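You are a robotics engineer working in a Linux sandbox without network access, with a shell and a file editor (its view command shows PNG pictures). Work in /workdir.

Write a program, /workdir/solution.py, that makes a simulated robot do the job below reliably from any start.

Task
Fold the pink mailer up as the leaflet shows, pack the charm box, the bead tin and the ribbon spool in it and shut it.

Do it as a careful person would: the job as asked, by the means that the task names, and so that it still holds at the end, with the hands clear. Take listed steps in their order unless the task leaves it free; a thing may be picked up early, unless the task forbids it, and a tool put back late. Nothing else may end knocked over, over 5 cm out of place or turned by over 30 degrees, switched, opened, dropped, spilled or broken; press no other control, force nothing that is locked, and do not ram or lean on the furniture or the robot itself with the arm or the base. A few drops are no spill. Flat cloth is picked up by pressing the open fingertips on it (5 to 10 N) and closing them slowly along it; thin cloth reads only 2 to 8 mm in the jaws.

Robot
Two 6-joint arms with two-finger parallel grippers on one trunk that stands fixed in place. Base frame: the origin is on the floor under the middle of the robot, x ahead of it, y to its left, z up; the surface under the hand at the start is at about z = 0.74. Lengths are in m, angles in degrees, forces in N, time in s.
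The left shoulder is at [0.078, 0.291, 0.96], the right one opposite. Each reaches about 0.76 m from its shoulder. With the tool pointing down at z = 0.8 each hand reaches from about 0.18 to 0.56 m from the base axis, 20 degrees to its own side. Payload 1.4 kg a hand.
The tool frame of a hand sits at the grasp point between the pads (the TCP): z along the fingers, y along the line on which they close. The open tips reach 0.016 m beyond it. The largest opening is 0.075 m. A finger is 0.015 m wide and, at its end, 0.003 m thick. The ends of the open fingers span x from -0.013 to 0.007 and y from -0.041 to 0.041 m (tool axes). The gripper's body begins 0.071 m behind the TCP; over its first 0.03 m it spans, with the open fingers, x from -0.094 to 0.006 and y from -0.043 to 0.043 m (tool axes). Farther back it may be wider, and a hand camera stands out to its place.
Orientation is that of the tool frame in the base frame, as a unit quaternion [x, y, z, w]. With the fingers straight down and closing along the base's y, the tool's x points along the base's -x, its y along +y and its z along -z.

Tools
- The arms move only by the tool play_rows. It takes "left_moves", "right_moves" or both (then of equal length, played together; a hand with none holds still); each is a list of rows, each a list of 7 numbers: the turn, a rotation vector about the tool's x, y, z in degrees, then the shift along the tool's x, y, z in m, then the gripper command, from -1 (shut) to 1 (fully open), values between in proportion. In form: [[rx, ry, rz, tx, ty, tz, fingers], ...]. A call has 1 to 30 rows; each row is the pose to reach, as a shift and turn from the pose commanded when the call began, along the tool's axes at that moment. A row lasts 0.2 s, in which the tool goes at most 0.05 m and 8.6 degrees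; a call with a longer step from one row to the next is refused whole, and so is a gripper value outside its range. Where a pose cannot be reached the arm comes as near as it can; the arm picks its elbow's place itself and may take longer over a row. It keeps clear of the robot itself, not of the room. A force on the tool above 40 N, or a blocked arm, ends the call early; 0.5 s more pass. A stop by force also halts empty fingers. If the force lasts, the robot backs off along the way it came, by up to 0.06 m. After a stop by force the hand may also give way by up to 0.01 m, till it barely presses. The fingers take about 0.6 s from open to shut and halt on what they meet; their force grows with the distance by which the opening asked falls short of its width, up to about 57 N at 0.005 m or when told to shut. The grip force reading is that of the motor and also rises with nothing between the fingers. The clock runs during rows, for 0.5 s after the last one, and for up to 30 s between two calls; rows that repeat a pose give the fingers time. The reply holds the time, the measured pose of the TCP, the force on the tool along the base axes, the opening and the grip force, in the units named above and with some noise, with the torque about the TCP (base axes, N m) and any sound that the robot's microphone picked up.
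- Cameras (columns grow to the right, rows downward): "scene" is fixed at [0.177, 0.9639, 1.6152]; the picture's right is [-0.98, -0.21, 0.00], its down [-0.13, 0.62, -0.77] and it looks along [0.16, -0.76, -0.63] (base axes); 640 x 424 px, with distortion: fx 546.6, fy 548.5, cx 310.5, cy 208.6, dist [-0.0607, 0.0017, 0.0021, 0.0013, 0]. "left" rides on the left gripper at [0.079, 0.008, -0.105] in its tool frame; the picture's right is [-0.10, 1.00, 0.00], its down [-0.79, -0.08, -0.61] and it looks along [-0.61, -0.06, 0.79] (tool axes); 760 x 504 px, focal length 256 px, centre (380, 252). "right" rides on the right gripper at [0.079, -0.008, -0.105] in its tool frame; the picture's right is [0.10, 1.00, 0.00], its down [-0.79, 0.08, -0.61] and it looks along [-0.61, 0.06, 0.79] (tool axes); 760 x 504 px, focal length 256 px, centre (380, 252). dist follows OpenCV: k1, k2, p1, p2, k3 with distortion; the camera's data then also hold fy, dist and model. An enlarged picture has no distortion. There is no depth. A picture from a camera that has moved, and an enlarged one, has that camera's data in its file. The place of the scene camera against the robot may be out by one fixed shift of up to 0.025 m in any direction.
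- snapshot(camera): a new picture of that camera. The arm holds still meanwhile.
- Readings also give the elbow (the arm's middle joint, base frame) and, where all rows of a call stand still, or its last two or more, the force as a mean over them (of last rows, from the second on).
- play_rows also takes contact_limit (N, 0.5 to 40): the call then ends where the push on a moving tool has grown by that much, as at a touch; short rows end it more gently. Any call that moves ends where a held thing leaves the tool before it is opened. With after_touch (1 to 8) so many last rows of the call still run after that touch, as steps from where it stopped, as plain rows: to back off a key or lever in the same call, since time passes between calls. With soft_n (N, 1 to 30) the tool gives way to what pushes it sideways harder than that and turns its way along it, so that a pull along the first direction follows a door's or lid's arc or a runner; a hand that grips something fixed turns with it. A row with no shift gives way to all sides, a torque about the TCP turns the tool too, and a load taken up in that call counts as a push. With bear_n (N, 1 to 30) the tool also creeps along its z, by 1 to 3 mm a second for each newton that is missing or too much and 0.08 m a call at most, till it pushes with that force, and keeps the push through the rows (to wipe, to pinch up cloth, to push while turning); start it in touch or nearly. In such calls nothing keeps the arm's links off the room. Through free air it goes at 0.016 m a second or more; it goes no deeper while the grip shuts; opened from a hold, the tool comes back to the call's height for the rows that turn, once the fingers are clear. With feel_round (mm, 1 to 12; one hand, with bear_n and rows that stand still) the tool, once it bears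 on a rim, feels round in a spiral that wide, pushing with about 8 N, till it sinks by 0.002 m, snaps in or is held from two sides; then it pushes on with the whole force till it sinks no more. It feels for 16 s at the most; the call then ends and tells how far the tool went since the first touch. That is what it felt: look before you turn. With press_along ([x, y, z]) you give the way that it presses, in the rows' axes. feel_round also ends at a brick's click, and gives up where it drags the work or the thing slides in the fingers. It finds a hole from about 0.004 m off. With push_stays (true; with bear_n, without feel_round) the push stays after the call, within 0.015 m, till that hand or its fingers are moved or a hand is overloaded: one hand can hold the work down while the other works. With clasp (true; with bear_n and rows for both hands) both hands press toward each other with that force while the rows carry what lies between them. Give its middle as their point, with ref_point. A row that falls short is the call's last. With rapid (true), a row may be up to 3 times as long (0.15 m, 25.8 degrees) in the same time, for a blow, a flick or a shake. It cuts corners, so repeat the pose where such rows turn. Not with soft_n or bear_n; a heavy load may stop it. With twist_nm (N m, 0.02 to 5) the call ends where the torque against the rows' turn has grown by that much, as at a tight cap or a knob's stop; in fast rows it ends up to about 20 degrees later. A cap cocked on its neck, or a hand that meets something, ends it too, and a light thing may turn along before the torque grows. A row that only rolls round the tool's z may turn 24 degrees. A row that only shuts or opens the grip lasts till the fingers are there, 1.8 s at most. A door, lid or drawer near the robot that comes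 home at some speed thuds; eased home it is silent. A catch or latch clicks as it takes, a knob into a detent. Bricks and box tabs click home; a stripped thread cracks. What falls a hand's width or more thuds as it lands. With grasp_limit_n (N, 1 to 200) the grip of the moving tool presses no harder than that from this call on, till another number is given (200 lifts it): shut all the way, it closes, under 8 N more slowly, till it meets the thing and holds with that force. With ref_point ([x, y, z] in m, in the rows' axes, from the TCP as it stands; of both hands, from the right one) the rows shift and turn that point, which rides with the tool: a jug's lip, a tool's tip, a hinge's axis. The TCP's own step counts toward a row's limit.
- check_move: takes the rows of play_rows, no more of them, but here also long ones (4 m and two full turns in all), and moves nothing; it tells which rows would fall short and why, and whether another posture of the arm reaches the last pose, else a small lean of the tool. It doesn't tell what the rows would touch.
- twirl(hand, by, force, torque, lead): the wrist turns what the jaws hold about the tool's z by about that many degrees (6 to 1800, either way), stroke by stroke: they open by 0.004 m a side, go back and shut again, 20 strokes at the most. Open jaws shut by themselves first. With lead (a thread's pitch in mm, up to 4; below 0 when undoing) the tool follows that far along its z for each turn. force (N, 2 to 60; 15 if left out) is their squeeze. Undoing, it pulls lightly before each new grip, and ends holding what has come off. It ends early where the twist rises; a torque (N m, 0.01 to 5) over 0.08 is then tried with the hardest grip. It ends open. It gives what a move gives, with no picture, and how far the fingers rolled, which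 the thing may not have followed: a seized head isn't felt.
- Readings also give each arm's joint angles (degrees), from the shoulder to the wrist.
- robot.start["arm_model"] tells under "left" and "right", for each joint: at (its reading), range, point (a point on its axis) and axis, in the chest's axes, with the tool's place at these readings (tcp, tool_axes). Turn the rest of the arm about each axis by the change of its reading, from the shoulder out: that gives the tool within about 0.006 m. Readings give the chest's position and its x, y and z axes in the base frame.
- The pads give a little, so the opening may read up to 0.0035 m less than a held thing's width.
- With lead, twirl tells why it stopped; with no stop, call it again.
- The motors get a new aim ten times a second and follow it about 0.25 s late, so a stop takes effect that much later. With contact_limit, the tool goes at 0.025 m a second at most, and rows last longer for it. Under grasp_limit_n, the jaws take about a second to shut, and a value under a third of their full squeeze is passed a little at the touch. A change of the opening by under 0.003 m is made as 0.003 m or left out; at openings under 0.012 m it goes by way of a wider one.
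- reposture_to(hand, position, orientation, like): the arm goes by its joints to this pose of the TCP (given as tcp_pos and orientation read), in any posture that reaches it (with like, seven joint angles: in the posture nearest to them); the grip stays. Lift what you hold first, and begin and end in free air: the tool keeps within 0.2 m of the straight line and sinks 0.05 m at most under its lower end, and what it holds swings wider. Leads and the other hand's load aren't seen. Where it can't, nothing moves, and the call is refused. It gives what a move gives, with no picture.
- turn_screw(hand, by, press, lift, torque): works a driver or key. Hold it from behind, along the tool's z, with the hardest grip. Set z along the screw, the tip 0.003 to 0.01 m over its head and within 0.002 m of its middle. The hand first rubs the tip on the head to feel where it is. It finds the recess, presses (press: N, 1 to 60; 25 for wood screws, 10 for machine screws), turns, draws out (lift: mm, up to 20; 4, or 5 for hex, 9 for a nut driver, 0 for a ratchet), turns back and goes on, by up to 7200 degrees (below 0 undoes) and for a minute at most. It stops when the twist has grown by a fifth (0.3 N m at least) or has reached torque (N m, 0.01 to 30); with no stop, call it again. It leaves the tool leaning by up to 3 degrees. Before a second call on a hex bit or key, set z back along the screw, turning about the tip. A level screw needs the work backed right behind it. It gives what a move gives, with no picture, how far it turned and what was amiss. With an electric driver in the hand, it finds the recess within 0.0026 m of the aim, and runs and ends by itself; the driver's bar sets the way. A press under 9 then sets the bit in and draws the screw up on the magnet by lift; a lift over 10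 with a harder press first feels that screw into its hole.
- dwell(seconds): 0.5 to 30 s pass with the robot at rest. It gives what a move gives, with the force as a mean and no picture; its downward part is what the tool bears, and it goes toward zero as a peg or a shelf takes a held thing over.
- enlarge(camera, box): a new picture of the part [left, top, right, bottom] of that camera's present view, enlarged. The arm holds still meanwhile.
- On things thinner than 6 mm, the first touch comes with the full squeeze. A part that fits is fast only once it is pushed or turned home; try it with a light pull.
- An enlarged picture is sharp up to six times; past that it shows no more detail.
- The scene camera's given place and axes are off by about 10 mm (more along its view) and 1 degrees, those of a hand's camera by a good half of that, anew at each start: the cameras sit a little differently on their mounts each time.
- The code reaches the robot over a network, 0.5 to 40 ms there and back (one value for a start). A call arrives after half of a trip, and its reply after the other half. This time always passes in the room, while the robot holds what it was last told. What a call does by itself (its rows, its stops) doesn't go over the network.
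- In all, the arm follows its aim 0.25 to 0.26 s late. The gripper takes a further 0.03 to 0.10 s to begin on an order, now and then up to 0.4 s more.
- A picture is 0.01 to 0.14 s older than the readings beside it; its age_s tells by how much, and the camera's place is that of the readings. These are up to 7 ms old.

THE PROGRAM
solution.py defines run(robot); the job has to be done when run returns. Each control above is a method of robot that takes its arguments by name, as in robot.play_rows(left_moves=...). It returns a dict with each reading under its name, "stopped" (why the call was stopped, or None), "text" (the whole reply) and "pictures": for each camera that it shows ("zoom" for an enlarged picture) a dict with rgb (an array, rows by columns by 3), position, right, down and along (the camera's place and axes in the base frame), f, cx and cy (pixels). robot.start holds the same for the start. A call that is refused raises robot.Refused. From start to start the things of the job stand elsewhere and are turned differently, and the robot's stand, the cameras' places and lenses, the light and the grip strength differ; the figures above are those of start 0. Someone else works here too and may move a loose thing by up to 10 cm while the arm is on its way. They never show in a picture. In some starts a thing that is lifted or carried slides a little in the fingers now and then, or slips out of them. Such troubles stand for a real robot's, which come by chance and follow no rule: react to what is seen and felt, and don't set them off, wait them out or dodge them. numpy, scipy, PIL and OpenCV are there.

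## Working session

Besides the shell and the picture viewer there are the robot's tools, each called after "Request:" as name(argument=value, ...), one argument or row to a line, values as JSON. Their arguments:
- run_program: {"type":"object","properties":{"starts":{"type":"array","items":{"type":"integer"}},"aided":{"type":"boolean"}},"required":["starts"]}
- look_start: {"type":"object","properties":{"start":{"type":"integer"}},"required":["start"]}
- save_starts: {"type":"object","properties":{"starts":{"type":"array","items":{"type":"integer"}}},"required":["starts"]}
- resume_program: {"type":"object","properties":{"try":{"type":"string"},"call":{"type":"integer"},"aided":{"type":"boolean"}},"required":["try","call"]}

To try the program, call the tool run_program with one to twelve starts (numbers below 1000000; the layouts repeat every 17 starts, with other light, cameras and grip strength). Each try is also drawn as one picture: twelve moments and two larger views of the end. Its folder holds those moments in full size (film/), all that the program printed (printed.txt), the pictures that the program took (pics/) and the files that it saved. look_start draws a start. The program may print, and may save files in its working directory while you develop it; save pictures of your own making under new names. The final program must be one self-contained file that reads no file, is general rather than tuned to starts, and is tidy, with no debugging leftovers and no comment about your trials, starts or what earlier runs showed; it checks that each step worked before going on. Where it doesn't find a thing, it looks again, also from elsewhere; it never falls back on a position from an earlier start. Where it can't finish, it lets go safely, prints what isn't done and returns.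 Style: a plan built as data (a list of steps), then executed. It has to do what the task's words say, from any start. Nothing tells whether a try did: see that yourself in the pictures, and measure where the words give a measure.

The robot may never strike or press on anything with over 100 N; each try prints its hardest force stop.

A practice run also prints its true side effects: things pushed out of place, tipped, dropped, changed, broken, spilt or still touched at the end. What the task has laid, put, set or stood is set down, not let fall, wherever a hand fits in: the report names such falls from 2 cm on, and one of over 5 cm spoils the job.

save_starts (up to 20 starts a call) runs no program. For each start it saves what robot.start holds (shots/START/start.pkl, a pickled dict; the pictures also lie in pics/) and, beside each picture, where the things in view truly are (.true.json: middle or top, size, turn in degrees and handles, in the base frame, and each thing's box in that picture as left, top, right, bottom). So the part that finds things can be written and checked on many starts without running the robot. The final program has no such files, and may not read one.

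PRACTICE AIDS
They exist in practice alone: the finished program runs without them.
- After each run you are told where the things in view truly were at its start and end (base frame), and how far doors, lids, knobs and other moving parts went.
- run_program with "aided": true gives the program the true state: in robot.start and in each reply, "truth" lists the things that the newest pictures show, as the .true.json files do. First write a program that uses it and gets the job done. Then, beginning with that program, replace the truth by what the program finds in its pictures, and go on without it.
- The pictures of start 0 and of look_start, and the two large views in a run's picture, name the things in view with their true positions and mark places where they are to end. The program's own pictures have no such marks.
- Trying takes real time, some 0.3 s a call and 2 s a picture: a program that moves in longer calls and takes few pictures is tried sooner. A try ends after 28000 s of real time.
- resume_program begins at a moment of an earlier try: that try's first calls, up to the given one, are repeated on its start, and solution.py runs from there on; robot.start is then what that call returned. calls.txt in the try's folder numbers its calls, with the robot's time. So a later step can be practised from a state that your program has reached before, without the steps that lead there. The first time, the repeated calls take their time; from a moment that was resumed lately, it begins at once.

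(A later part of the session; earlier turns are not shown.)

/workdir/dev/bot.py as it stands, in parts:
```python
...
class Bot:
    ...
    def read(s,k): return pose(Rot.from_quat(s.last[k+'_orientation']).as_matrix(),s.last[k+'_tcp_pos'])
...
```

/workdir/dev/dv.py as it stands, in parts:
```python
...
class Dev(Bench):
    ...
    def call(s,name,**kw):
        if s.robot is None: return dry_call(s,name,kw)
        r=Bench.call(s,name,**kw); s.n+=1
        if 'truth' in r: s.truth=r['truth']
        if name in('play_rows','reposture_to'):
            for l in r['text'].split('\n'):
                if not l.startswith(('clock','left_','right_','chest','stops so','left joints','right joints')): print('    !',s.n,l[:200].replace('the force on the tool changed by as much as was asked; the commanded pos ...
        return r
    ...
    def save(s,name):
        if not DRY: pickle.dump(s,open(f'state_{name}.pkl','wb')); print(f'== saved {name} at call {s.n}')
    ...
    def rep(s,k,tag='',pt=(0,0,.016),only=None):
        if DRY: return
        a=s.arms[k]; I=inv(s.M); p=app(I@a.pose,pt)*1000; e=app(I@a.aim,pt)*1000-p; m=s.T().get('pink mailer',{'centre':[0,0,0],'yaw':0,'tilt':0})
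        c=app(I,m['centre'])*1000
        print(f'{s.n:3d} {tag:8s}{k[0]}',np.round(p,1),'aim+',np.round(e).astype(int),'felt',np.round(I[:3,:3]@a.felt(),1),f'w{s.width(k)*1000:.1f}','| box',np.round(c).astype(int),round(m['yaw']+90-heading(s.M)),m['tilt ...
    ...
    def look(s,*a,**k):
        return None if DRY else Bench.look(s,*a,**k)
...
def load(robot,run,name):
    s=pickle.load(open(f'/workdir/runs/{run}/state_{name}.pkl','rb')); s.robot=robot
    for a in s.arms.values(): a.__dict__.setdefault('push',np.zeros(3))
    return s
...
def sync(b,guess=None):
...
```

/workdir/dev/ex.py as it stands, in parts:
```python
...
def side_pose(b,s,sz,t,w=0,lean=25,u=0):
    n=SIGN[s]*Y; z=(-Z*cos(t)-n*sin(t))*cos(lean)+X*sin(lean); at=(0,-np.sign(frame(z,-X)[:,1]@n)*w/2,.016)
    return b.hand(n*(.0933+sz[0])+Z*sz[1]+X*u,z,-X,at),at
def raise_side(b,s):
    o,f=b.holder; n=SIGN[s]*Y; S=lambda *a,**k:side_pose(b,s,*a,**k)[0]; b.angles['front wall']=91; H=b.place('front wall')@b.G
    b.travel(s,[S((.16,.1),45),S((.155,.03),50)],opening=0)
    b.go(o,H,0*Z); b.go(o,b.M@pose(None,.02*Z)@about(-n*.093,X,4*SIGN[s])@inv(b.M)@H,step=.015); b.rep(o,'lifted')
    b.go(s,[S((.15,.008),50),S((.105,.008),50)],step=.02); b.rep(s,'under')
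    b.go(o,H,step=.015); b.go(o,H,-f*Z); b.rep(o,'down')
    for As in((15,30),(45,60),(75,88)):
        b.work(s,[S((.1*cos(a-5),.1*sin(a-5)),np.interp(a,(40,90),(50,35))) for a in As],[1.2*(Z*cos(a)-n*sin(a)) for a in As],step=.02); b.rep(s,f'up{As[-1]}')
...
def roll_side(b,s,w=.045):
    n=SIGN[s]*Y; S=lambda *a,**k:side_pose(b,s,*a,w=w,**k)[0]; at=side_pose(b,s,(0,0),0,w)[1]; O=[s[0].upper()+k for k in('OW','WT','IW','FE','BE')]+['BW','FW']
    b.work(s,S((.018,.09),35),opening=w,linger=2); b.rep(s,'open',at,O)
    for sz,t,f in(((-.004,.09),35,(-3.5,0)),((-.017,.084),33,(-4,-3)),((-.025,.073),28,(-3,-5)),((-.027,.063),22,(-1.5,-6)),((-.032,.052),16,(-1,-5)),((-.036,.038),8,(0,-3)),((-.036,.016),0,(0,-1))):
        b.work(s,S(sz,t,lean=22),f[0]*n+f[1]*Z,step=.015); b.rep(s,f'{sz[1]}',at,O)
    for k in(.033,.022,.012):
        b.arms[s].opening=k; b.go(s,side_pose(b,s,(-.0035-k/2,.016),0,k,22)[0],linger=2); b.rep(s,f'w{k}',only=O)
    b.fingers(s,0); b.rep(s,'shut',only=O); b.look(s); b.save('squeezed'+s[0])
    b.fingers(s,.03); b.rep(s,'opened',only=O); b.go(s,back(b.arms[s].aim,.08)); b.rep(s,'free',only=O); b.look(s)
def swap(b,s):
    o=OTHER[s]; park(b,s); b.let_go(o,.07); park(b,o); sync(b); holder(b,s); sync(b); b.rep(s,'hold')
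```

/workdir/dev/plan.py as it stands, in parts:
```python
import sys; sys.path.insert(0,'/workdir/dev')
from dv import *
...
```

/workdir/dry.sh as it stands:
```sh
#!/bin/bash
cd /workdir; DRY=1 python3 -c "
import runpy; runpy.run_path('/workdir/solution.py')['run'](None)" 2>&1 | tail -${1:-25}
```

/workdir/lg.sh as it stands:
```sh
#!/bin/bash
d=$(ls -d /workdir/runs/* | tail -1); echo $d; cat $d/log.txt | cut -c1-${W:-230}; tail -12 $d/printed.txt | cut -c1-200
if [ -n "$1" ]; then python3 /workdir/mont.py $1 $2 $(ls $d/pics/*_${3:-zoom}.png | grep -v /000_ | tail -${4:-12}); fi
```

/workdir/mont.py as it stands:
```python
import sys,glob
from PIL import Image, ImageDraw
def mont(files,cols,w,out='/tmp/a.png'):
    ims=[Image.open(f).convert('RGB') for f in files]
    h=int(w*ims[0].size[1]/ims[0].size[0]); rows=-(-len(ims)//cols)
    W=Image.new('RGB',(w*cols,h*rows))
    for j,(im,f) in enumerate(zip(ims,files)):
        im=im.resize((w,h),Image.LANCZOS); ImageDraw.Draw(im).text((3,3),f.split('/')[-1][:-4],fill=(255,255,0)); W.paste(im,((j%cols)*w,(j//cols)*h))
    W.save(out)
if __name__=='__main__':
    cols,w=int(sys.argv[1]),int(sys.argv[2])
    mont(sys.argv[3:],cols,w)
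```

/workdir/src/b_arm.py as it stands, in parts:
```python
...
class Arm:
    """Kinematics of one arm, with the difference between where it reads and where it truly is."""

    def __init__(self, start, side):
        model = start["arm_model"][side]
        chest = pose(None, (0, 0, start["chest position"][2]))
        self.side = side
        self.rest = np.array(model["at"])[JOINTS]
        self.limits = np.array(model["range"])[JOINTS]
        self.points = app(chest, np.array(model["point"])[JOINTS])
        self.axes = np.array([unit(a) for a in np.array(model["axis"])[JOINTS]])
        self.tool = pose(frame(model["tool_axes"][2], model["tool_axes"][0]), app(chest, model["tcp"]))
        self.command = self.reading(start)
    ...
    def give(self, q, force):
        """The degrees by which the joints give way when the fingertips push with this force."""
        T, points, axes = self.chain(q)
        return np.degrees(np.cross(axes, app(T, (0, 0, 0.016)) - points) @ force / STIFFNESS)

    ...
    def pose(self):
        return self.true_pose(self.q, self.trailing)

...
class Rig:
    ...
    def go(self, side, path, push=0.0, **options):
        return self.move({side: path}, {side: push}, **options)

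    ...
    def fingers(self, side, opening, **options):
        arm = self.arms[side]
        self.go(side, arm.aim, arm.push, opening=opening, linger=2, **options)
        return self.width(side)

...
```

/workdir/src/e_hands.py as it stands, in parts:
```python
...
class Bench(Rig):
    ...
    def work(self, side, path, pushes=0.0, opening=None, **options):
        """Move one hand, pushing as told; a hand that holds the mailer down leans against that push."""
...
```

```bash
cd /workdir; ./lg.sh | sed 's/aim+ \[[^]]*\]//; s/  */ /g'
```

```text
/workdir/runs/054_start3
237 85 r [70 -66.7 144.2] felt [-2.6 0.9 -3.8] w2.2 | box [-2 6 2] 1 0 BW=84 FW=80 LFE=-10 RFE=-10
239 115 r [25.1 -68.3 138.6] felt [-3.6 1.1 -7.5] w2.2 | box [-3 7 1] 1 0 BW=105 FW=80 LFE=-10 LID=-5 RFE=-10
241 146 r [-3.7 -68.6 119.9] felt [-1.7 4.3 -15.6] w2.2 | box [-3 7 1] 1 0 BW=138 FW=80 LBE=-2 LFE=-10 LID=-38 RBE=-2 RFE=-10
243 158 r [-6 -69.5 113.6] felt [-1 8 -23] w2.2 | box [-3 7 1] 1 0 BW=141 FW=80 LBE=-7 LFE=-10 LID=-40 RBE=-7 RFE=-10
245 170 r [-8.8 -71.6 107.9] felt [0.7 14.8 -36.7] w2.2 | box [-3 7 1] 1 0 BW=144 FW=80 LBE=-14 LFE=-10 LID=-42 RBE=-14 RFE=-10
246 held r [-14.6 -69.7 94.1] felt [0.7 6.1 -23.1] w2.2 | box [-3 7 1] 1 0 BW=162 FW=80 LBE=-75 LFE=-10 LID=-62 RBE=-75 RFE=-10
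== saved over at call 247
249 back r [67 -64.7 140.9] felt [-0 0.5 -1.2] w2.2 | box [-2 7 2] 2 0 BW=102 FW=80 LBE=-37 LFE=-10 LID=-28 RBE=-37
251 back r [106.9 -64.1 133.7] felt [0.3 -0 -0.7] w2.2 | box [-2 7 2] 2 0 BW=85 FW=80 LBE=-37 LFE=-10 LID=-26 RBE=-37
257 free r [140 -110.1 191] felt [0.3 -0.1 0.1] w40.0 | box [-3 8 2] 2 0 BW=85 FW=80 LBE=-37 LFE=-10 LID=-26 RFE=-10
== saved bw at call 257
265 start l [-339.7 31.7 203.1] felt [-0 0.1 0.9] w40.0 | box [-3 7 1] 1 0 BW=85 LID=-26 RBE=-37 RFE=-10
275 pinch r [-65.9 -0.5 33.1] felt [0.1 -0.1 0.1] w2.2 | box [-2 6 2] 1 0 BW=84 FW=80 LBE=-37 LFE=-10 LID=-26 RBE=-37 RFE=-10
283 carried r [-78.1 -0.6 111.3] felt [-0.4 0.2 2.2] w40.3 | box [5 3 2] 0 0 BW=80 FW=80 LBE=-34 LFE=-10 LID=-28 RBE=-34 RFE=-10
295 hold l [-67.1 59.2 32.3] felt [-0.1 0.1 -9.6] w2.5 | box [6 4 2] 1 0 BW=80 FW=82 LBE=-34 LFE=-10 LID=-28 RFE=-10
== saved lhold at call 295
299 RBE r [90.4 -126.5 17.8] felt [0.4 0.7 -0.3] w0.0 | box [6 4 2] 1 0 BW=80 FW=83 LFE=-10 RBE=-47
301 RBE60 r [22.6 -111.8 20.8] felt [-0.2 0.2 0.1] w0.0 | box [6 4 2] 1 0 BW=80 FW=83 RBE=-42
303 RBE140 r [32.1 -63.8 22.3] felt [1.3 1.2 -1.3] w0.0 | box [6 4 2] 1 0 BW=80 FW=83 RBE=-42
305 RBE170 r [56.8 -54 25.2] felt [-0.3 0 -0.9] w0.0 | box [6 4 2] 1 0 BW=80 FW=83 RBE=-42
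308 rest r [23.3 -146.5 89.7] felt [0.2 -0.2 0.2] w0.0 | box [6 4 2] 1 0 BW=80 FW=83 LFE=-10 RBE=-41 RFE=-10
312 RFE r [-91.5 -123.5 22.2] felt [-0.1 0.5 -0.5] w0.0 | box [6 4 2] 1 0 BW=80 FW=83 LBE=-34 LFE=-10 RFE=-10
314 RFE60 r [-31 -117.9 25.9] felt [0.9 2.2 -0.9] w0.0 | box [8 6 2] 2 0 BW=80 FW=82 RFE=53
316 RFE140 r [-34.2 -64.2 30.8] felt [-0.6 1.7 -0.9] w0.0 | box [8 6 2] 2 0 BW=80 FW=82 RFE=148
318 RFE165 r [-49.7 -54.2 30.6] felt [-1.7 2.6 -2] w0.0 | box [8 6 2] 2 0 BW=80 FW=82 RFE=172
321 rest r [-24.1 -146.8 99.5] felt [0.1 0.2 -0.1] w0.0 | box [8 6 2] 2 0 BW=80 FW=83 LFE=-10 RBE=-34 RFE=101
341 hold r [-63.3 -62.8 30.3] felt [-0.3 0.2 -8.7] w2.2 | box [5 5 2] 1 0 BW=80 FW=83 LFE=-10 LID=-29 RBE=-34 RFE=99
== saved rhold at call 341
345 LBE l [92.6 128 19] felt [-0.3 -0.9 -0.8] w0.0 | box [5 5 2] 1 1 BW=80 FW=84 LBE=-47 RFE=99
347 LBE60 l [23.8 115.3 21.3] felt [0.2 -0.6 -0.5] w0.0 | box [5 5 2] 1 0 BW=80 FW=84 LBE=-41
349 LBE140 l [37.7 61.5 28.4] felt [-0.4 0.4 0.3] w0.0 | box [5 5 2] 1 0 BW=80 FW=84 LBE=-41
351 LBE170 l [57 53.4 24.5] felt [0.3 0.2 -0] w0.0 | box [6 5 2] 1 0 BW=80 FW=84 LBE=-40
354 rest l [21.9 146.3 89.1] felt [0.2 0.1 0.4] w0.0 | box [6 5 2] 1 0 BW=80 FW=84 LBE=-40 LFE=-10 RFE=99
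358 LFE l [-89.7 123.6 22.1] felt [-0.2 0.4 1.1] w0.0 | box [6 5 2] 1 0 BW=80 FW=84 LFE=-10 RBE=-34 RFE=99
360 LFE60 l [-32.4 115.1 25.4] felt [0.8 -0.1 0.8] w0.0 | box [7 4 2] 0 0 BW=80 FW=84 LFE=55
362 LFE140 l [-31.8 65 30.1] felt [-1.2 0.4 0.7] w0.0 | box [7 4 2] 0 0 BW=80 FW=84 LFE=138
364 LFE165 l [-51.8 53.6 29] felt [-1.2 0.7 0.8] w0.0 | box [7 4 2] 0 0 BW=80 FW=84 LFE=172
367 rest l [-23.7 147.6 98.9] felt [0.7 -1.6 -1.9] w0.0 | box [7 4 2] 0 0 BW=80 FW=84 LBE=-36 LFE=101 RFE=99
== saved ears at call 367
371 behind l [113.8 118.6 79.1] felt [-0.2 0.6 -0.1] w0.0 | box [6 5 2] 0 0 BW=80 FW=84 LBE=-36 LID=-29 RFE=99
373 pushed l [67.6 120.5 92.2] felt [-0.7 0.1 0] w0.0 | box [5 5 3] 0 2 FW=85 LBE=-36 LFE=101 LLW=2 LID=-29 RFE=99
376 free l [100.2 167.9 82.9] felt [0.1 -0.1 0.3] w0.0 | box [6 5 2] 0 0 BW=82 FW=84 LBE=-36 RFE=99
== saved backup at call 376
382 lifted r [-58.2 -63.3 56.3] felt [0.3 0.4 0.2] w2.2 | box [6 4 21] 0 9 BW=82 FW=83 RBE=-34 RFE=99
384 under l [4.1 203.8 5.9] felt [1.1 -4 -2.4] w0.0 | box [6 3 21] 0 9 BW=82 FW=83 LBE=-36 LFE=101 RFE=99
388 down r [-59.9 -64 30.5] felt [-0.4 0.6 -9.3] w2.2 | box [5 3 2] 0 0 BW=82 FW=91 LBE=-36 LFE=101 LIW=4 LOW=10 LWT=5 RBE=-33 RFE=99
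390 up30 l [3.6 184.3 44.2] felt [0.5 -2.2 -0.7] w0.0 | box [5 3 1] 0 0 BW=82 FW=91 LBE=-36 LFE=101 LIW=10 LOW=23 LWT=11 RBE=-33 RFE=99
392 up60 l [2.5 151.5 82.3] felt [-0.3 -1.1 0.1] w0.0 | box [5 3 1] 0 0 BW=82 FW=91 LBE=-36 LFE=101 LIW=6 LOW=51 LWT=7 RFE=99
394 up88 l [1.7 106 99.3] felt [-0.4 -0.6 0.4] w0.0 | box [5 3 1] 0 0 BW=82 FW=91 LBE=-39 LFE=101 LIW=6 LOW=80 LWT=6 RFE=99
== saved raised at call 394
396 open l [-1 112.4 90.4] felt [0 -0.4 -0] w44.8 | box [6 5 2] 1 0 BW=81 FW=91 LBE=-42 LFE=101 LIW=4 LOW=79 LWT=4
398 0.09 l [-1.2 90.1 90.2] felt [1 -4.8 -1.9] w44.8 | box [6 5 2] 1 0 BW=82 FW=92 LBE=-52 LFE=101 LIW=8 LOW=89 LWT=12
400 0.084 l [-2.2 76.4 83.5] felt [0.8 -4.4 -4.4] w44.8 | box [6 5 2] 1 1 BW=80 FW=92 LBE=-52 LFE=102 LIW=12 LOW=91 LWT=36
402 0.073 l [-1.9 70.2 72.5] felt [0.9 -3.9 -6.9] w44.8 | box [6 5 2] 1 1 BW=80 FW=92 LBE=-52 LFE=102 LIW=16 LOW=91 LWT=62
404 0.063 l [-1.7 69.5 66.1] felt [1.2 -3.2 -8.8] w44.8 | box [6 5 2] 1 1 BW=80 FW=92 LBE=-52 LFE=101 LIW=32 LOW=91 LWT=64
406 0.052 l [0.1 59.8 50.9] felt [0.3 -0.7 -5.1] w45.1 | box [6 5 2] 1 1 BW=81 FW=91 LBE=-52 LFE=101 LIW=57 LOW=90 LWT=66
408 0.038 l [-0.2 55.5 36.2] felt [-0 0.7 -2.1] w45.1 | box [6 5 2] 1 1 BW=80 FW=91 LBE=-52 LFE=101 LIW=68 LOW=90 LWT=68
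410 0.016 l [2.5 51.1 20.4] felt [0 0.7 -1.4] w45.1 | box [6 5 2] 1 1 BW=81 FW=91 LBE=-52 LFE=99 LIW=74 LOW=90 LWT=70
412 w0.033 l [2.9 78.8 17.1] felt [-0.3 0.9 -0.6] w33.0 | box [6 5 2] 1 1 BW=80 FW=91 LBE=-52 LFE=95 LIW=85 LOW=90 LWT=70
414 w0.022 l [2.9 83.6 16.6] felt [-0.5 0.6 -0.1] w22.1 | box [6 5 2] 1 1 BW=80 FW=91 LBE=-52 LFE=92 LIW=95 LOW=89 LWT=71
 ! 416 stopped in row 3 (left hand): the held thing left the tool; the commanded pose is now the measured one
416 w0.012 l [2.7 88.8 15.7] felt [0 0 0] w9.5 | box [6 5 2] 1 1 BW=80 FW=91 LBE=-51 LFE=90 LIW=110 LOW=90 LWT=69
418 shut l [3.4 89.7 16.2] felt [-0 -0.1 -0.1] w8.4 | box [6 5 2] 1 1 BW=80 FW=91 LBE=-51 LFE=90 LIW=111 LOW=90 LWT=69
== saved squeezedl at call 419
421 opened l [3.2 88.9 16.3] felt [-0.1 -0 -0.1] w30.5 | box [6 5 2] 1 1 BW=80 FW=91 LBE=-52 LFE=90 LIW=102 LOW=89 LWT=65
423 free l [-26 92.3 88.1] felt [-0.3 -0.1 0.6] w30.5 | box [5 8 3] 1 1 BW=79 FW=92 LBE=-37 LFE=90 LIW=63 LOW=56 LWT=40
== saved rolled at call 424
```

```bash
cd /workdir; cat > solution.py <<'E'
import sys,time; sys.path.insert(0,'/workdir/dev')
from ex import *
@guarded
def run(robot):
    b=load(robot,'053_start3','squeezedl'); b.call('dwell',seconds=0.5); sync(b); s='left'; O=[s[0].upper()+k for k in('OW','WT','IW','FE','BE')]+['BW','FW']
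    P=lambda z,lean,u:side_pose(b,s,(-.0035,z),0,0,lean,u)[0]
    b.fingers(s,.0135); b.rep(s,'loose',only=O)
    b.work(s,[P(.024,35,.015),P(.022,48,.032)],step=.015); b.rep(s,'leant',only=O)
    for z,f in((.017,4),(.014,10),(.012,16),(.012,22),(.012,28)):
        b.work(s,P(z,48,.032),-f*Z,step=.015,linger=1); b.rep(s,f'press{f}',only=O)
    b.look(s); b.fingers(s,0); b.rep(s,'shut',only=O); b.fingers(s,.0135);  b.rep(s,'loose',only=O); b.fingers(s,0); b.rep(s,'shut',only=O); b.save('pressed')
    b.work(s,P(.018,48,.032)); b.rep(s,'unloaded',only=O)
    b.fingers(s,.03); b.rep(s,'opened',only=O); b.go(s,pose(None,.07*Z)@b.arms[s].aim); b.rep(s,'free',only=O); b.look(s)
E
./dry.sh
```

```text
(no output)
```

Request:
resume_program(
  try="053_start3",
  call=448,
  aided=true,
)

```text
start 3: the program ran to its end; ended at 464 s after 29 calls; force stops 0; side effects: order box front is still touched; order box left inner is still touched; picture: runs/055_start3/film.png
truly, at the start (base frame, m): pink mailer middle [0.344, -0.135, 0.741], turned -83.0 degrees; charm box middle [0.335, 0.172, 0.752], turned -99.0 degrees; pink mailer inside top [0.348, -0.134, 0.743], turned -83.0 degrees; bead tin middle [0.422, 0.152, 0.752], turned -113.0 degrees; ribbon spool middle [0.51, 0.132, 0.752], turned -88.0 degrees; pink mailer front wall middle [0.255, -0.146, 0.741], turned to 0.0 degrees (shut 90.0, open 0.0); order tray middle [0.422, 0.152, 0.744], turned -103.0 degrees; pink mailer left outer wall middle [0.329, -0.01, 0.741], turned to -0.0 degrees (shut 90.0, open 0.0); pink mailer left front ear middle [0.242, -0.03, 0.741], turned to -0.0 degrees (shut 90.0, open 0.0); pink mailer back wall middle [0.434, -0.123, 0.741], turned to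 -0.0 degrees (shut 90.0, open 0.0); pink mailer left inner wall middle [0.321, 0.058, 0.741], turned to 0.0 degrees (shut 90.0, open 0.0); pink mailer right outer wall middle [0.36, -0.259, 0.741], turned to -0.0 degrees (shut 90.0, open 0.0); pink mailer right front ear middle [0.27, -0.261, 0.741], turned to -0.0 degrees (shut 90.0, open 0.0); pink mailer left wall top middle [0.325, 0.024, 0.741], turned to 0.0 degrees (shut 90.0, open 0.0); pink mailer left back ear middle [0.419, -0.008, 0.741], turned to 0.0 degrees (shut 90.0, open 0.0); pink mailer right back ear middle [0.447, -0.239, 0.741], turned to 0.0 degrees (shut 90.0, open 0.0)
truly, at the end (base frame, m): pink mailer middle [0.369, -0.192, 0.742], turned -91.0 degrees; charm box middle [0.335, 0.172, 0.752], turned -99.0 degrees; bead tin middle [0.422, 0.152, 0.752], turned -113.0 degrees; ribbon spool middle [0.51, 0.132, 0.752], turned -88.0 degrees; pink mailer left inner wall middle [0.371, -0.095, 0.81], turned to 71.8 degrees (shut 90.0, open 0.0); pink mailer right front ear middle [0.335, -0.277, 0.772], turned to 99.0 degrees (shut 90.0, open 0.0); pink mailer left wall top middle [0.372, -0.064, 0.799], turned to 36.6 degrees (shut 90.0, open 0.0); pink mailer left back ear middle [0.409, -0.102, 0.777], turned to 88.3 degrees (shut 90.0, open 0.0); pink mailer left outer wall middle [0.371, -0.081, 0.769], turned to 56.7 degrees (shut 90.0, open 0.0); pink mailer front wall middle [0.311, -0.191, 0.773], turned to 90.6 degrees (shut 90.0, open 0.0); pink mailer left front ear middle [0.339, -0.101, 0.773], turned to 89.6 degrees (shut 90.0, open 0.0); pink mailer left lid wing middle [0.47, -0.089, 0.855], turned to 1.4 degrees (shut 90.0, open 0.0); pink mailer right outer wall middle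 [0.367, -0.317, 0.742], turned to 0.6 degrees (shut 90.0, open 0.0); pink mailer right back ear middle [0.406, -0.279, 0.776], turned to 96.8 degrees (shut 90.0, open 0.0); pink mailer right wall top middle [0.367, -0.351, 0.742], turned to -0.1 degrees (shut 90.0, open 0.0); pink mailer back wall middle [0.434, -0.193, 0.773], turned to 80.6 degrees (shut 90.0, open 0.0)
truly, parts that move: pink mailer front wall turns from 90 (shut) to 0 (open) degrees: 0 at the start, 0 to 91.5 on the way, 90.6 at the end; pink mailer left outer wall turns from 90 (shut) to 0 (open) degrees: -0 at the start, -0 to 90.8 on the way, 56.7 at the end; pink mailer left front ear turns from 90 (shut) to 0 (open) degrees: -0 at the start, -0 to 102.2 on the way, 89.6 at the end; pink mailer back wall turns from 90 (shut) to 0 (open) degrees: -0 at the start, -0 to 82.6 on the way, 80.6 at the end; pink mailer left inner wall turns from 90 (shut) to 0 (open) degrees: 0 at the start, 0 to 123.4 on the way, 71.8 at the end; pink mailer right outer wall turns from 90 (shut) to 0 (open) degrees: -0 at the start, -0 to 0.7 on the way, 0.6 at the end; pink mailer right front ear turns from 90 (shut) to 0 (open) degrees: -0 at the start, -0 to 99 on the way, 99 at the end; pink mailer left wall top turns from 90 (shut) to 0 (open) degrees: 0 at the start, 0 to 65.9 on the way, 36.6 at the end
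```

```bash
cd /workdir; ./lg.sh
```

```text
/workdir/runs/055_start3
451 loose   l [4.8 87.8 21.2] aim+ [0 0 0] felt [-0.1 0 -0] w13.7 | box [5 5 2] 1 0 BW=81 FW=91 LBE=90 LFE=90 LIW=121 LOW=90 LWT=52
453 leant   l [24.3 88.8 18.3] aim+ [8 1 4] felt [1.5 0.3 0.3] w13.7 | box [15 4 2] 0 0 BW=82 FW=90 LBE=90 LFE=90 LIW=120 LOW=90 LWT=54
455 press4  l [23.5 88.6 16.7] aim+ [8 1 0] felt [2.1 0 -4.2] w13.4 | box [15 4 2] 0 0 BW=82 FW=90 LBE=90 LFE=90 LIW=120 LOW=90 LWT=54
457 press10 l [22.2 88.8 14.3] aim+ [10 1 0] felt [2.5 -0.2 -9.9] w13.4 | box [15 4 2] 0 0 BW=82 FW=90 LBE=90 LFE=90 LIW=118 LOW=90 LWT=56
459 press16 l [20.5 88.8 11.9] aim+ [11 1 0] felt [2.8 -0.2 -14.9] w13.4 | box [15 4 2] 0 0 BW=82 FW=90 LBE=90 LFE=90 LIW=116 LOW=90 LWT=59
461 press22 l [20.4 89 11.8] aim+ [12 1 0] felt [3 -0.3 -14.8] w13.4 | box [15 4 2] 0 0 BW=82 FW=90 LBE=90 LFE=90 LIW=115 LOW=90 LWT=60
463 press28 l [20.4 88.8 11.9] aim+ [11 1 0] felt [3 -0.3 -15.2] w13.4 | box [14 4 2] 0 0 BW=82 FW=90 LBE=90 LFE=90 LIW=114 LOW=90 LWT=61
466 shut    l [20.7 90.5 11.8] aim+ [11 0 0] felt [3 -0.5 -15.2] w8.7 | box [14 4 2] 0 0 BW=82 FW=90 LBE=90 LFE=90 LIW=116 LOW=90 LWT=64
468 loose   l [20.6 88.9 11.8] aim+ [11 1 0] felt [2.7 -0.1 -14.8] w13.7 | box [14 4 2] 0 0 BW=82 FW=90 LBE=90 LFE=90 LIW=111 LOW=90 LWT=64
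470 shut    l [20.6 90.8 11.5] aim+ [11 0 0] felt [2.6 -0.2 -14.8] w8.7 | box [14 4 2] 0 0 BW=82 FW=90 LBE=90 LFE=90 LIW=114 LOW=90 LWT=66
== saved pressed at call 470
472 unloadedl [24.7 90.8 16.9] aim+ [7 -1 1] felt [1.8 -0.2 -0] w8.7 | box [15 4 2] 0 0 BW=83 FW=90 LBE=90 LFE=90 LIW=114 LOW=90 LWT=66
474 opened  l [26.9 88.4 18.6] aim+ [5 2 -1] felt [1.5 0 -0.2] w29.7 | box [13 4 2] 0 0 BW=82 FW=90 LBE=89 LFE=90 LIW=110 LOW=89 LWT=55
476 free    l [29.7 90.1 82.3] aim+ [2 0 5] felt [-0.1 0.2 1.1] w29.7 | box [8 6 2] 1 0 BW=81 FW=91 LBE=88 LFE=90 LIW=72 LOW=57 LWT=37
```

```bash
cd /workdir; python3 - <<'E'
s=open('src/b_arm.py').read()
s=s.replace("app(T, (0, 0, 0.016)) - points","app(T, self.contact) - points")
s=s.replace('''    """Kinematics of one arm, with the difference between where it reads and where it truly is."""
''','''    """Kinematics of one arm, with the difference between where it reads and where it truly is."""

    contact = (0, 0, 0.016)   # the point of the tool that pushes
''')
open('src/b_arm.py','w').write(s)
s=open('dev/ex.py').read()
a=s.index("    for k in(.033,.022,.012):"); b=s.index("def swap")
s=s[:a]+'''    b.arms[s].opening=.028; b.work(s,side_pose(b,s,(-.017,.022),0,.028,32,.012)[0],linger=1); b.rep(s,'w28',only=O)
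    P=lambda z,lean=48,u=.032:side_pose(b,s,(-.0035,z),0,0,lean,u)[0]
    b.work(s,side_pose(b,s,(-.017,.024),0,.028,48,.032)[0],step=.015); b.rep(s,'leant',only=O)
    b.work(s,P(.024),opening=.0125,linger=3); b.rep(s,'w12',only=O); b.save('squeezed'+s[0])
def press_side(b,s,forces=(8,14,20,25,30,35)):
    O=[s[0].upper()+k for k in('OW','WT','IW','FE','BE')]+['BW','FW']; P=lambda z,lean=48,u=.032:side_pose(b,s,(-.0035,z),0,0,lean,u)[0]
    b.arms[s].contact=(.004,0,-.071)
    for f in forces:
        b.work(s,P(.012),-f*Z,step=.015,linger=1); b.rep(s,f'press{f}',only=O)
    b.fingers(s,0); b.rep(s,'shut',only=O); b.fingers(s,.0135);  b.rep(s,'loose',only=O); b.fingers(s,0); b.rep(s,'shut',only=O); b.look(s); b.save('pressed'+s[0])
    b.work(s,P(.018)); b.rep(s,'unloaded',only=O); b.arms[s].contact=TIP
    b.fingers(s,.03); b.rep(s,'opened',only=O); b.go(s,pose(None,.07*Z)@b.arms[s].aim); b.rep(s,'free',only=O); b.look(s)
'''+s[b:]
open('dev/ex.py','w').write(s)
E
cat > solution.py <<'E'
import sys,time; sys.path.insert(0,'/workdir/dev')
from ex import *
@guarded
def run(robot):
    b=load(robot,'051_start3','backup'); b.call('dwell',seconds=0.5); sync(b)
    swap(b,'left'); b.save('lhold')
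    raise_side(b,'right'); b.save('raised'); sync(b)
    roll_side(b,'right'); press_side(b,'right'); b.save('rolled')
E
./dry.sh
```

```text
   dry 469 line [8] plateR:-1@158r1
   dry 471 line [8] plateR:-17@158r1
   dry 473 line [8] plateR:-18@158r0
   dry 475 line [8] plateR:-18@158r0
   dry 477 line [8] plateR:-18@158r0
   dry 479 line [8] plateR:-18@158r0
   dry 481 line [8] plateR:-18@158r0
   dry 483 line [8] plateR:-18@158r0
   dry 485 line [8] plateR:-9@158r0
```

```bash
cd /workdir; sed -i "s/swap(b,'left'); b.save('lhold')/swap(b,'left'); carry(b,[on_table(.388,-.16,0)]); sync(b); b.save('lhold')/" solution.py; ./dry.sh
```

```text
   dry 477 line [8] plateR:7@158r1
   dry 479 line [8] plateR:4@158r0
   dry 481 line [8] plateR:3@158r0
   dry 483 line [8] plateR:3@158r0
   dry 485 line [8] plateR:3@158r0
   dry 487 line [8] plateR:3@158r0
   dry 489 line [8] plateR:3@158r0
```

Request:
resume_program(
  try="051_start3",
  call=404,
  aided=true,
)

```text
start 3: the program ran to its end; ended at 486 s after 93 calls; force stops 0; side effects: order box front is still touched; picture: runs/056_start3/film.png
truly, at the start (base frame, m): pink mailer middle [0.344, -0.135, 0.741], turned -83.0 degrees; charm box middle [0.335, 0.172, 0.752], turned -99.0 degrees; pink mailer inside top [0.348, -0.134, 0.743], turned -83.0 degrees; bead tin middle [0.422, 0.152, 0.752], turned -113.0 degrees; ribbon spool middle [0.51, 0.132, 0.752], turned -88.0 degrees; pink mailer front wall middle [0.255, -0.146, 0.741], turned to 0.0 degrees (shut 90.0, open 0.0); order tray middle [0.422, 0.152, 0.744], turned -103.0 degrees; pink mailer left outer wall middle [0.329, -0.01, 0.741], turned to -0.0 degrees (shut 90.0, open 0.0); pink mailer left front ear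 middle [0.242, -0.03, 0.741], turned to -0.0 degrees (shut 90.0, open 0.0); pink mailer back wall middle [0.434, -0.123, 0.741], turned to -0.0 degrees (shut 90.0, open 0.0); pink mailer left inner wall middle [0.321, 0.058, 0.741], turned to 0.0 degrees (shut 90.0, open 0.0); pink mailer right outer wall middle [0.36, -0.259, 0.741], turned to -0.0 degrees (shut 90.0, open 0.0); pink mailer right front ear middle [0.27, -0.261, 0.741], turned to -0.0 degrees (shut 90.0, open 0.0); pink mailer left wall top middle [0.325, 0.024, 0.741], turned to 0.0 degrees (shut 90.0, open 0.0); pink mailer left back ear middle [0.419, -0.008, 0.741], turned to 0.0 degrees (shut 90.0, open 0.0); pink mailer right back ear middle [0.447, -0.239, 0.741], turned to 0.0 degrees (shut 90.0, open 0.0)
truly, at the end (base frame, m): pink mailer middle [0.409, -0.154, 0.742], turned -86.0 degrees; charm box middle [0.335, 0.172, 0.752], turned -99.0 degrees; pink mailer inside top [0.413, -0.153, 0.743], turned -86.0 degrees; bead tin middle [0.422, 0.152, 0.752], turned -113.0 degrees; ribbon spool middle [0.51, 0.132, 0.752], turned -88.0 degrees; pink mailer right inner wall middle [0.415, -0.256, 0.81], turned to 72.3 degrees (shut 90.0, open 0.0); pink mailer left front ear middle [0.37, -0.071, 0.772], turned to 100.6 degrees (shut 90.0, open 0.0); pink mailer right wall top middle [0.417, -0.285, 0.796], turned to 32.6 degrees (shut 90.0, open 0.0); pink mailer front wall middle [0.349, -0.157, 0.773], turned to 88.9 degrees (shut 90.0, open 0.0); pink mailer right front ear middle [0.381, -0.246, 0.772], turned to 89.6 degrees (shut 90.0, open 0.0); pink mailer right outer wall middle [0.416, -0.266, 0.767], turned to 53.3 degrees (shut 90.0, open 0.0); pink mailer right back ear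 middle [0.451, -0.242, 0.775], turned to 88.1 degrees (shut 90.0, open 0.0); pink mailer left outer wall middle [0.401, -0.029, 0.742], turned to 0.6 degrees (shut 90.0, open 0.0); pink mailer left back ear middle [0.441, -0.066, 0.775], turned to 100.7 degrees (shut 90.0, open 0.0); pink mailer right lid wing middle [0.512, -0.253, 0.854], turned to 0.1 degrees (shut 90.0, open 0.0); pink mailer left wall top middle [0.399, 0.006, 0.742], turned to -0.0 degrees (shut 90.0, open 0.0)
truly, parts that move: pink mailer front wall turns from 90 (shut) to 0 (open) degrees: 0 at the start, 0 to 91.6 on the way, 88.9 at the end; pink mailer left outer wall turns from 90 (shut) to 0 (open) degrees: -0 at the start, -0 to 2.7 on the way, 0.6 at the end; pink mailer left front ear turns from 90 (shut) to 0 (open) degrees: -0 at the start, -10.4 to 172 on the way, 100.6 at the end; pink mailer back wall turns from 90 (shut) to 0 (open) degrees: -0 at the start, -0 to 85.8 on the way, 82.1 at the end; pink mailer left inner wall turns from 90 (shut) to 0 (open) degrees: 0 at the start, 0 to 0.1 on the way, 0.1 at the end; pink mailer right outer wall turns from 90 (shut) to 0 (open) degrees: -0 at the start, -0 to 90.8 on the way, 53.3 at the end; pink mailer right front ear turns from 90 (shut) to 0 (open) degrees: -0 at the start, -10.4 to 172 on the way, 89.6 at the end; pink mailer left wall top turns from 90 (shut) to 0 (open) degrees: 0 at the start, 0 to 0 on the way, -0 at the end
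```

```bash
cd /workdir; ./lg.sh
```

```text
/workdir/runs/056_start3
425 hold    l [-65.1 61 30.5] aim+ [0 -1 3] felt [0.2 -0.2 -9.8] w2.2 | box [5 6 2] 1 0 BW=80 FW=83 LBE=101 LFE=101 LID=-22 RBE=97 RFE=99
== saved lhold at call 431
437 lifted  l [-59.3 64.5 52.4] aim+ [1 -2 3] felt [-0.2 -0.2 0.7] w2.2 | box [4 8 16] 0 9 BW=79 FW=83 LBE=101 LFE=101 LOW=2 RFE=99
439 under   r [2.9 -205.5 7.2] aim+ [-3 7 1] felt [0.2 2.4 -1.5] w0.0 | box [5 10 15] 0 9 BW=79 FW=83 LBE=101 LFE=101 LOW=3 RBE=97 RFE=99
443 down    l [-58.4 66.2 30.8] aim+ [0 -6 3] felt [0.3 -1.4 -10.8] w2.2 | box [6 10 1] 0 0 BW=78 FW=92 LBE=101 LFE=101 RBE=97 RFE=99 RIW=4 ROW=8 RWT=5
445 up30    r [1.7 -187.2 43.4] aim+ [-2 3 -1] felt [0.2 1.3 0.6] w0.0 | box [6 10 2] 0 0 BW=78 FW=92 LBE=101 LFE=101 RBE=97 RFE=99 RIW=10 ROW=20 RWT=11
447 up60    r [1.9 -151.8 82.8] aim+ [-2 1 -1] felt [-0.2 1.3 -0.3] w0.0 | box [6 10 2] 0 0 FW=92 LBE=101 LFE=101 RBE=97 RFE=99 RIW=6 ROW=50 RWT=7
449 up88    r [0.6 -105.7 100] aim+ [-1 0 -1] felt [0.1 1.7 -1.4] w0.0 | box [6 10 2] 0 0 FW=92 LBE=101 LFE=101 RBE=97 RFE=99 RIW=5 ROW=78 RWT=6
== saved raised at call 449
451 open    r [-1.3 -110.9 89.1] aim+ [1 0 1] felt [0.3 0.4 -0.4] w45.1 | box [5 5 2] 0 0 FW=92 RBE=97 RFE=99 RIW=3 ROW=80 RWT=4
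453 0.09    r [-1 -87.1 92.4] aim+ [1 -2 -2] felt [1 3.8 -2.3] w45.1 | box [5 5 1] 0 0 FW=92 RBE=97 RFE=99 RIW=9 ROW=91 RWT=12
455 0.084   r [-1.4 -74.8 85.1] aim+ [1 -2 -1] felt [0.7 4.3 -5] w45.1 | box [5 5 2] 0 0 FW=92 RBE=97 RFE=102 RIW=12 ROW=91 RWT=36
457 0.073   r [-1.4 -67.9 73.6] aim+ [1 0 -1] felt [0.6 3.5 -7] w45.1 | box [5 5 1] 0 0 FW=92 RBE=97 RFE=102 RIW=18 ROW=91 RWT=61
459 0.063   r [-1.5 -68 64.1] aim+ [1 2 -1] felt [1.6 3.3 -10.8] w45.1 | box [5 5 1] 0 0 FW=92 RBE=97 RFE=101 RIW=40 ROW=91 RWT=63
461 0.052   r [-4.6 -56.1 53.2] aim+ [4 -5 -1] felt [0.6 -0 -6.7] w45.4 | box [5 5 1] 0 0 BW=78 FW=91 RBE=96 RFE=101 RIW=52 ROW=90 RWT=63
463 0.038   r [-4.4 -54.9 35.1] aim+ [4 -2 3] felt [-0.2 -1.1 -1.8] w45.4 | box [5 5 1] 0 0 BW=78 FW=91 RBE=94 RFE=101 RIW=79 ROW=91 RWT=57
465 0.016   r [-0.1 -52.4 17.2] aim+ [0 -5 -1] felt [0.3 -1.2 -1.5] w45.4 | box [5 5 1] 0 0 BW=79 FW=91 RBE=89 RFE=97 RIW=89 ROW=88 RWT=54
467 w28     r [0.5 -82 15.7] aim+ [11 -8 6] felt [1 -1.7 1.3] w29.7 | box [5 4 2] 0 0 BW=79 FW=91 RBE=89 RFE=93 RIW=110 ROW=89 RWT=49
    ! 469 stopped in row 3 (right hand): the held thing left the tool; the commanded pose is now the measured one
469 leant   r [13 -81.3 14.5] aim+ [0 0 0] felt [0 0 0] w26.9 | box [13 5 1] 3 0 BW=80 FW=90 RBE=89 RFE=92 RIW=112 ROW=89 RWT=49
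471 w12     r [16.7 -87.3 15] aim+ [15 -3 9] felt [4.1 -0.4 -1.7] w13.7 | box [16 7 2] 3 0 BW=81 FW=90 RBE=90 RFE=90 RIW=122 ROW=90 RWT=52
== saved squeezedr at call 471
473 press8  r [25.6 -86.4 13.7] aim+ [6 -3 -2] felt [10 0.9 -19.4] w12.9 | box [21 9 1] 5 0 BW=81 FW=89 RBE=90 RFE=90 RIW=122 ROW=90 RWT=54
    ! 475 stopped in row 1 (right hand): the held thing left the tool; the commanded pose is now the measured one
475 press14 r [26.9 -85.9 15.4] aim+ [0 0 0] felt [0 0 0] w12.6 | box [22 9 2] 5 0 BW=82 FW=89 RBE=90 RFE=90 RIW=121 ROW=90 RWT=56
477 press20 r [22.8 -87.8 8.1] aim+ [9 -2 4] felt [5.4 0.2 -25.1] w12.6 | box [22 9 1] 5 0 BW=82 FW=89 RBE=90 RFE=90 RIW=120 ROW=90 RWT=57
479 press25 r [22.2 -88 7.6] aim+ [10 -2 4] felt [5.3 0.2 -26.2] w12.3 | box [22 9 1] 5 0 BW=82 FW=89 RBE=90 RFE=90 RIW=120 ROW=90 RWT=57
481 press30 r [22.5 -87.9 7.6] aim+ [9 -2 4] felt [5.2 0.3 -26.4] w12.3 | box [22 9 1] 5 0 BW=82 FW=89 RBE=90 RFE=90 RIW=119 ROW=90 RWT=57
483 press35 r [22.5 -87.9 7.6] aim+ [9 -2 4] felt [5.2 0.3 -26.4] w12.3 | box [22 9 1] 5 0 BW=82 FW=89 RBE=90 RFE=90 RIW=119 ROW=90 RWT=57
485 shut    r [22.4 -88.7 7.8] aim+ [9 -1 4] felt [5.9 0.9 -27.4] w8.7 | box [22 9 2] 5 0 BW=82 FW=89 RBE=90 RFE=90 RIW=121 ROW=90 RWT=59
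487 loose   r [22.9 -88.4 7.9] aim+ [9 -2 4] felt [5.4 0.3 -26.8] w14.0 | box [22 9 1] 5 0 BW=82 FW=89 RBE=90 RFE=90 RIW=118 ROW=90 RWT=58
489 shut    r [22.9 -89 7.9] aim+ [9 -1 4] felt [5.3 0.8 -26.8] w9.0 | box [23 9 1] 5 0 BW=82 FW=89 RBE=90 RFE=90 RIW=120 ROW=90 RWT=59
== saved pressedr at call 490
492 unloadedr [28.1 -87.3 16] aim+ [4 -2 2] felt [3.1 0.2 -4.6] w9.0 | box [23 9 1] 5 0 BW=82 FW=89 RBE=90 RFE=90 RIW=120 ROW=90 RWT=60
494 opened  r [29 -86.3 16.7] aim+ [3 -4 1] felt [1.2 -0.5 -0.9] w30.0 | box [23 9 1] 5 0 BW=82 FW=89 RBE=90 RFE=90 RIW=113 ROW=90 RWT=55
496 free    r [30.6 -88.8 86.3] aim+ [1 -1 1] felt [-1.1 -0.2 1.5] w30.0 | box [23 8 2] 5 0 FW=89 RBE=88 RFE=90 RIW=72 ROW=53 RWT=33
== saved rolled at call 497
```

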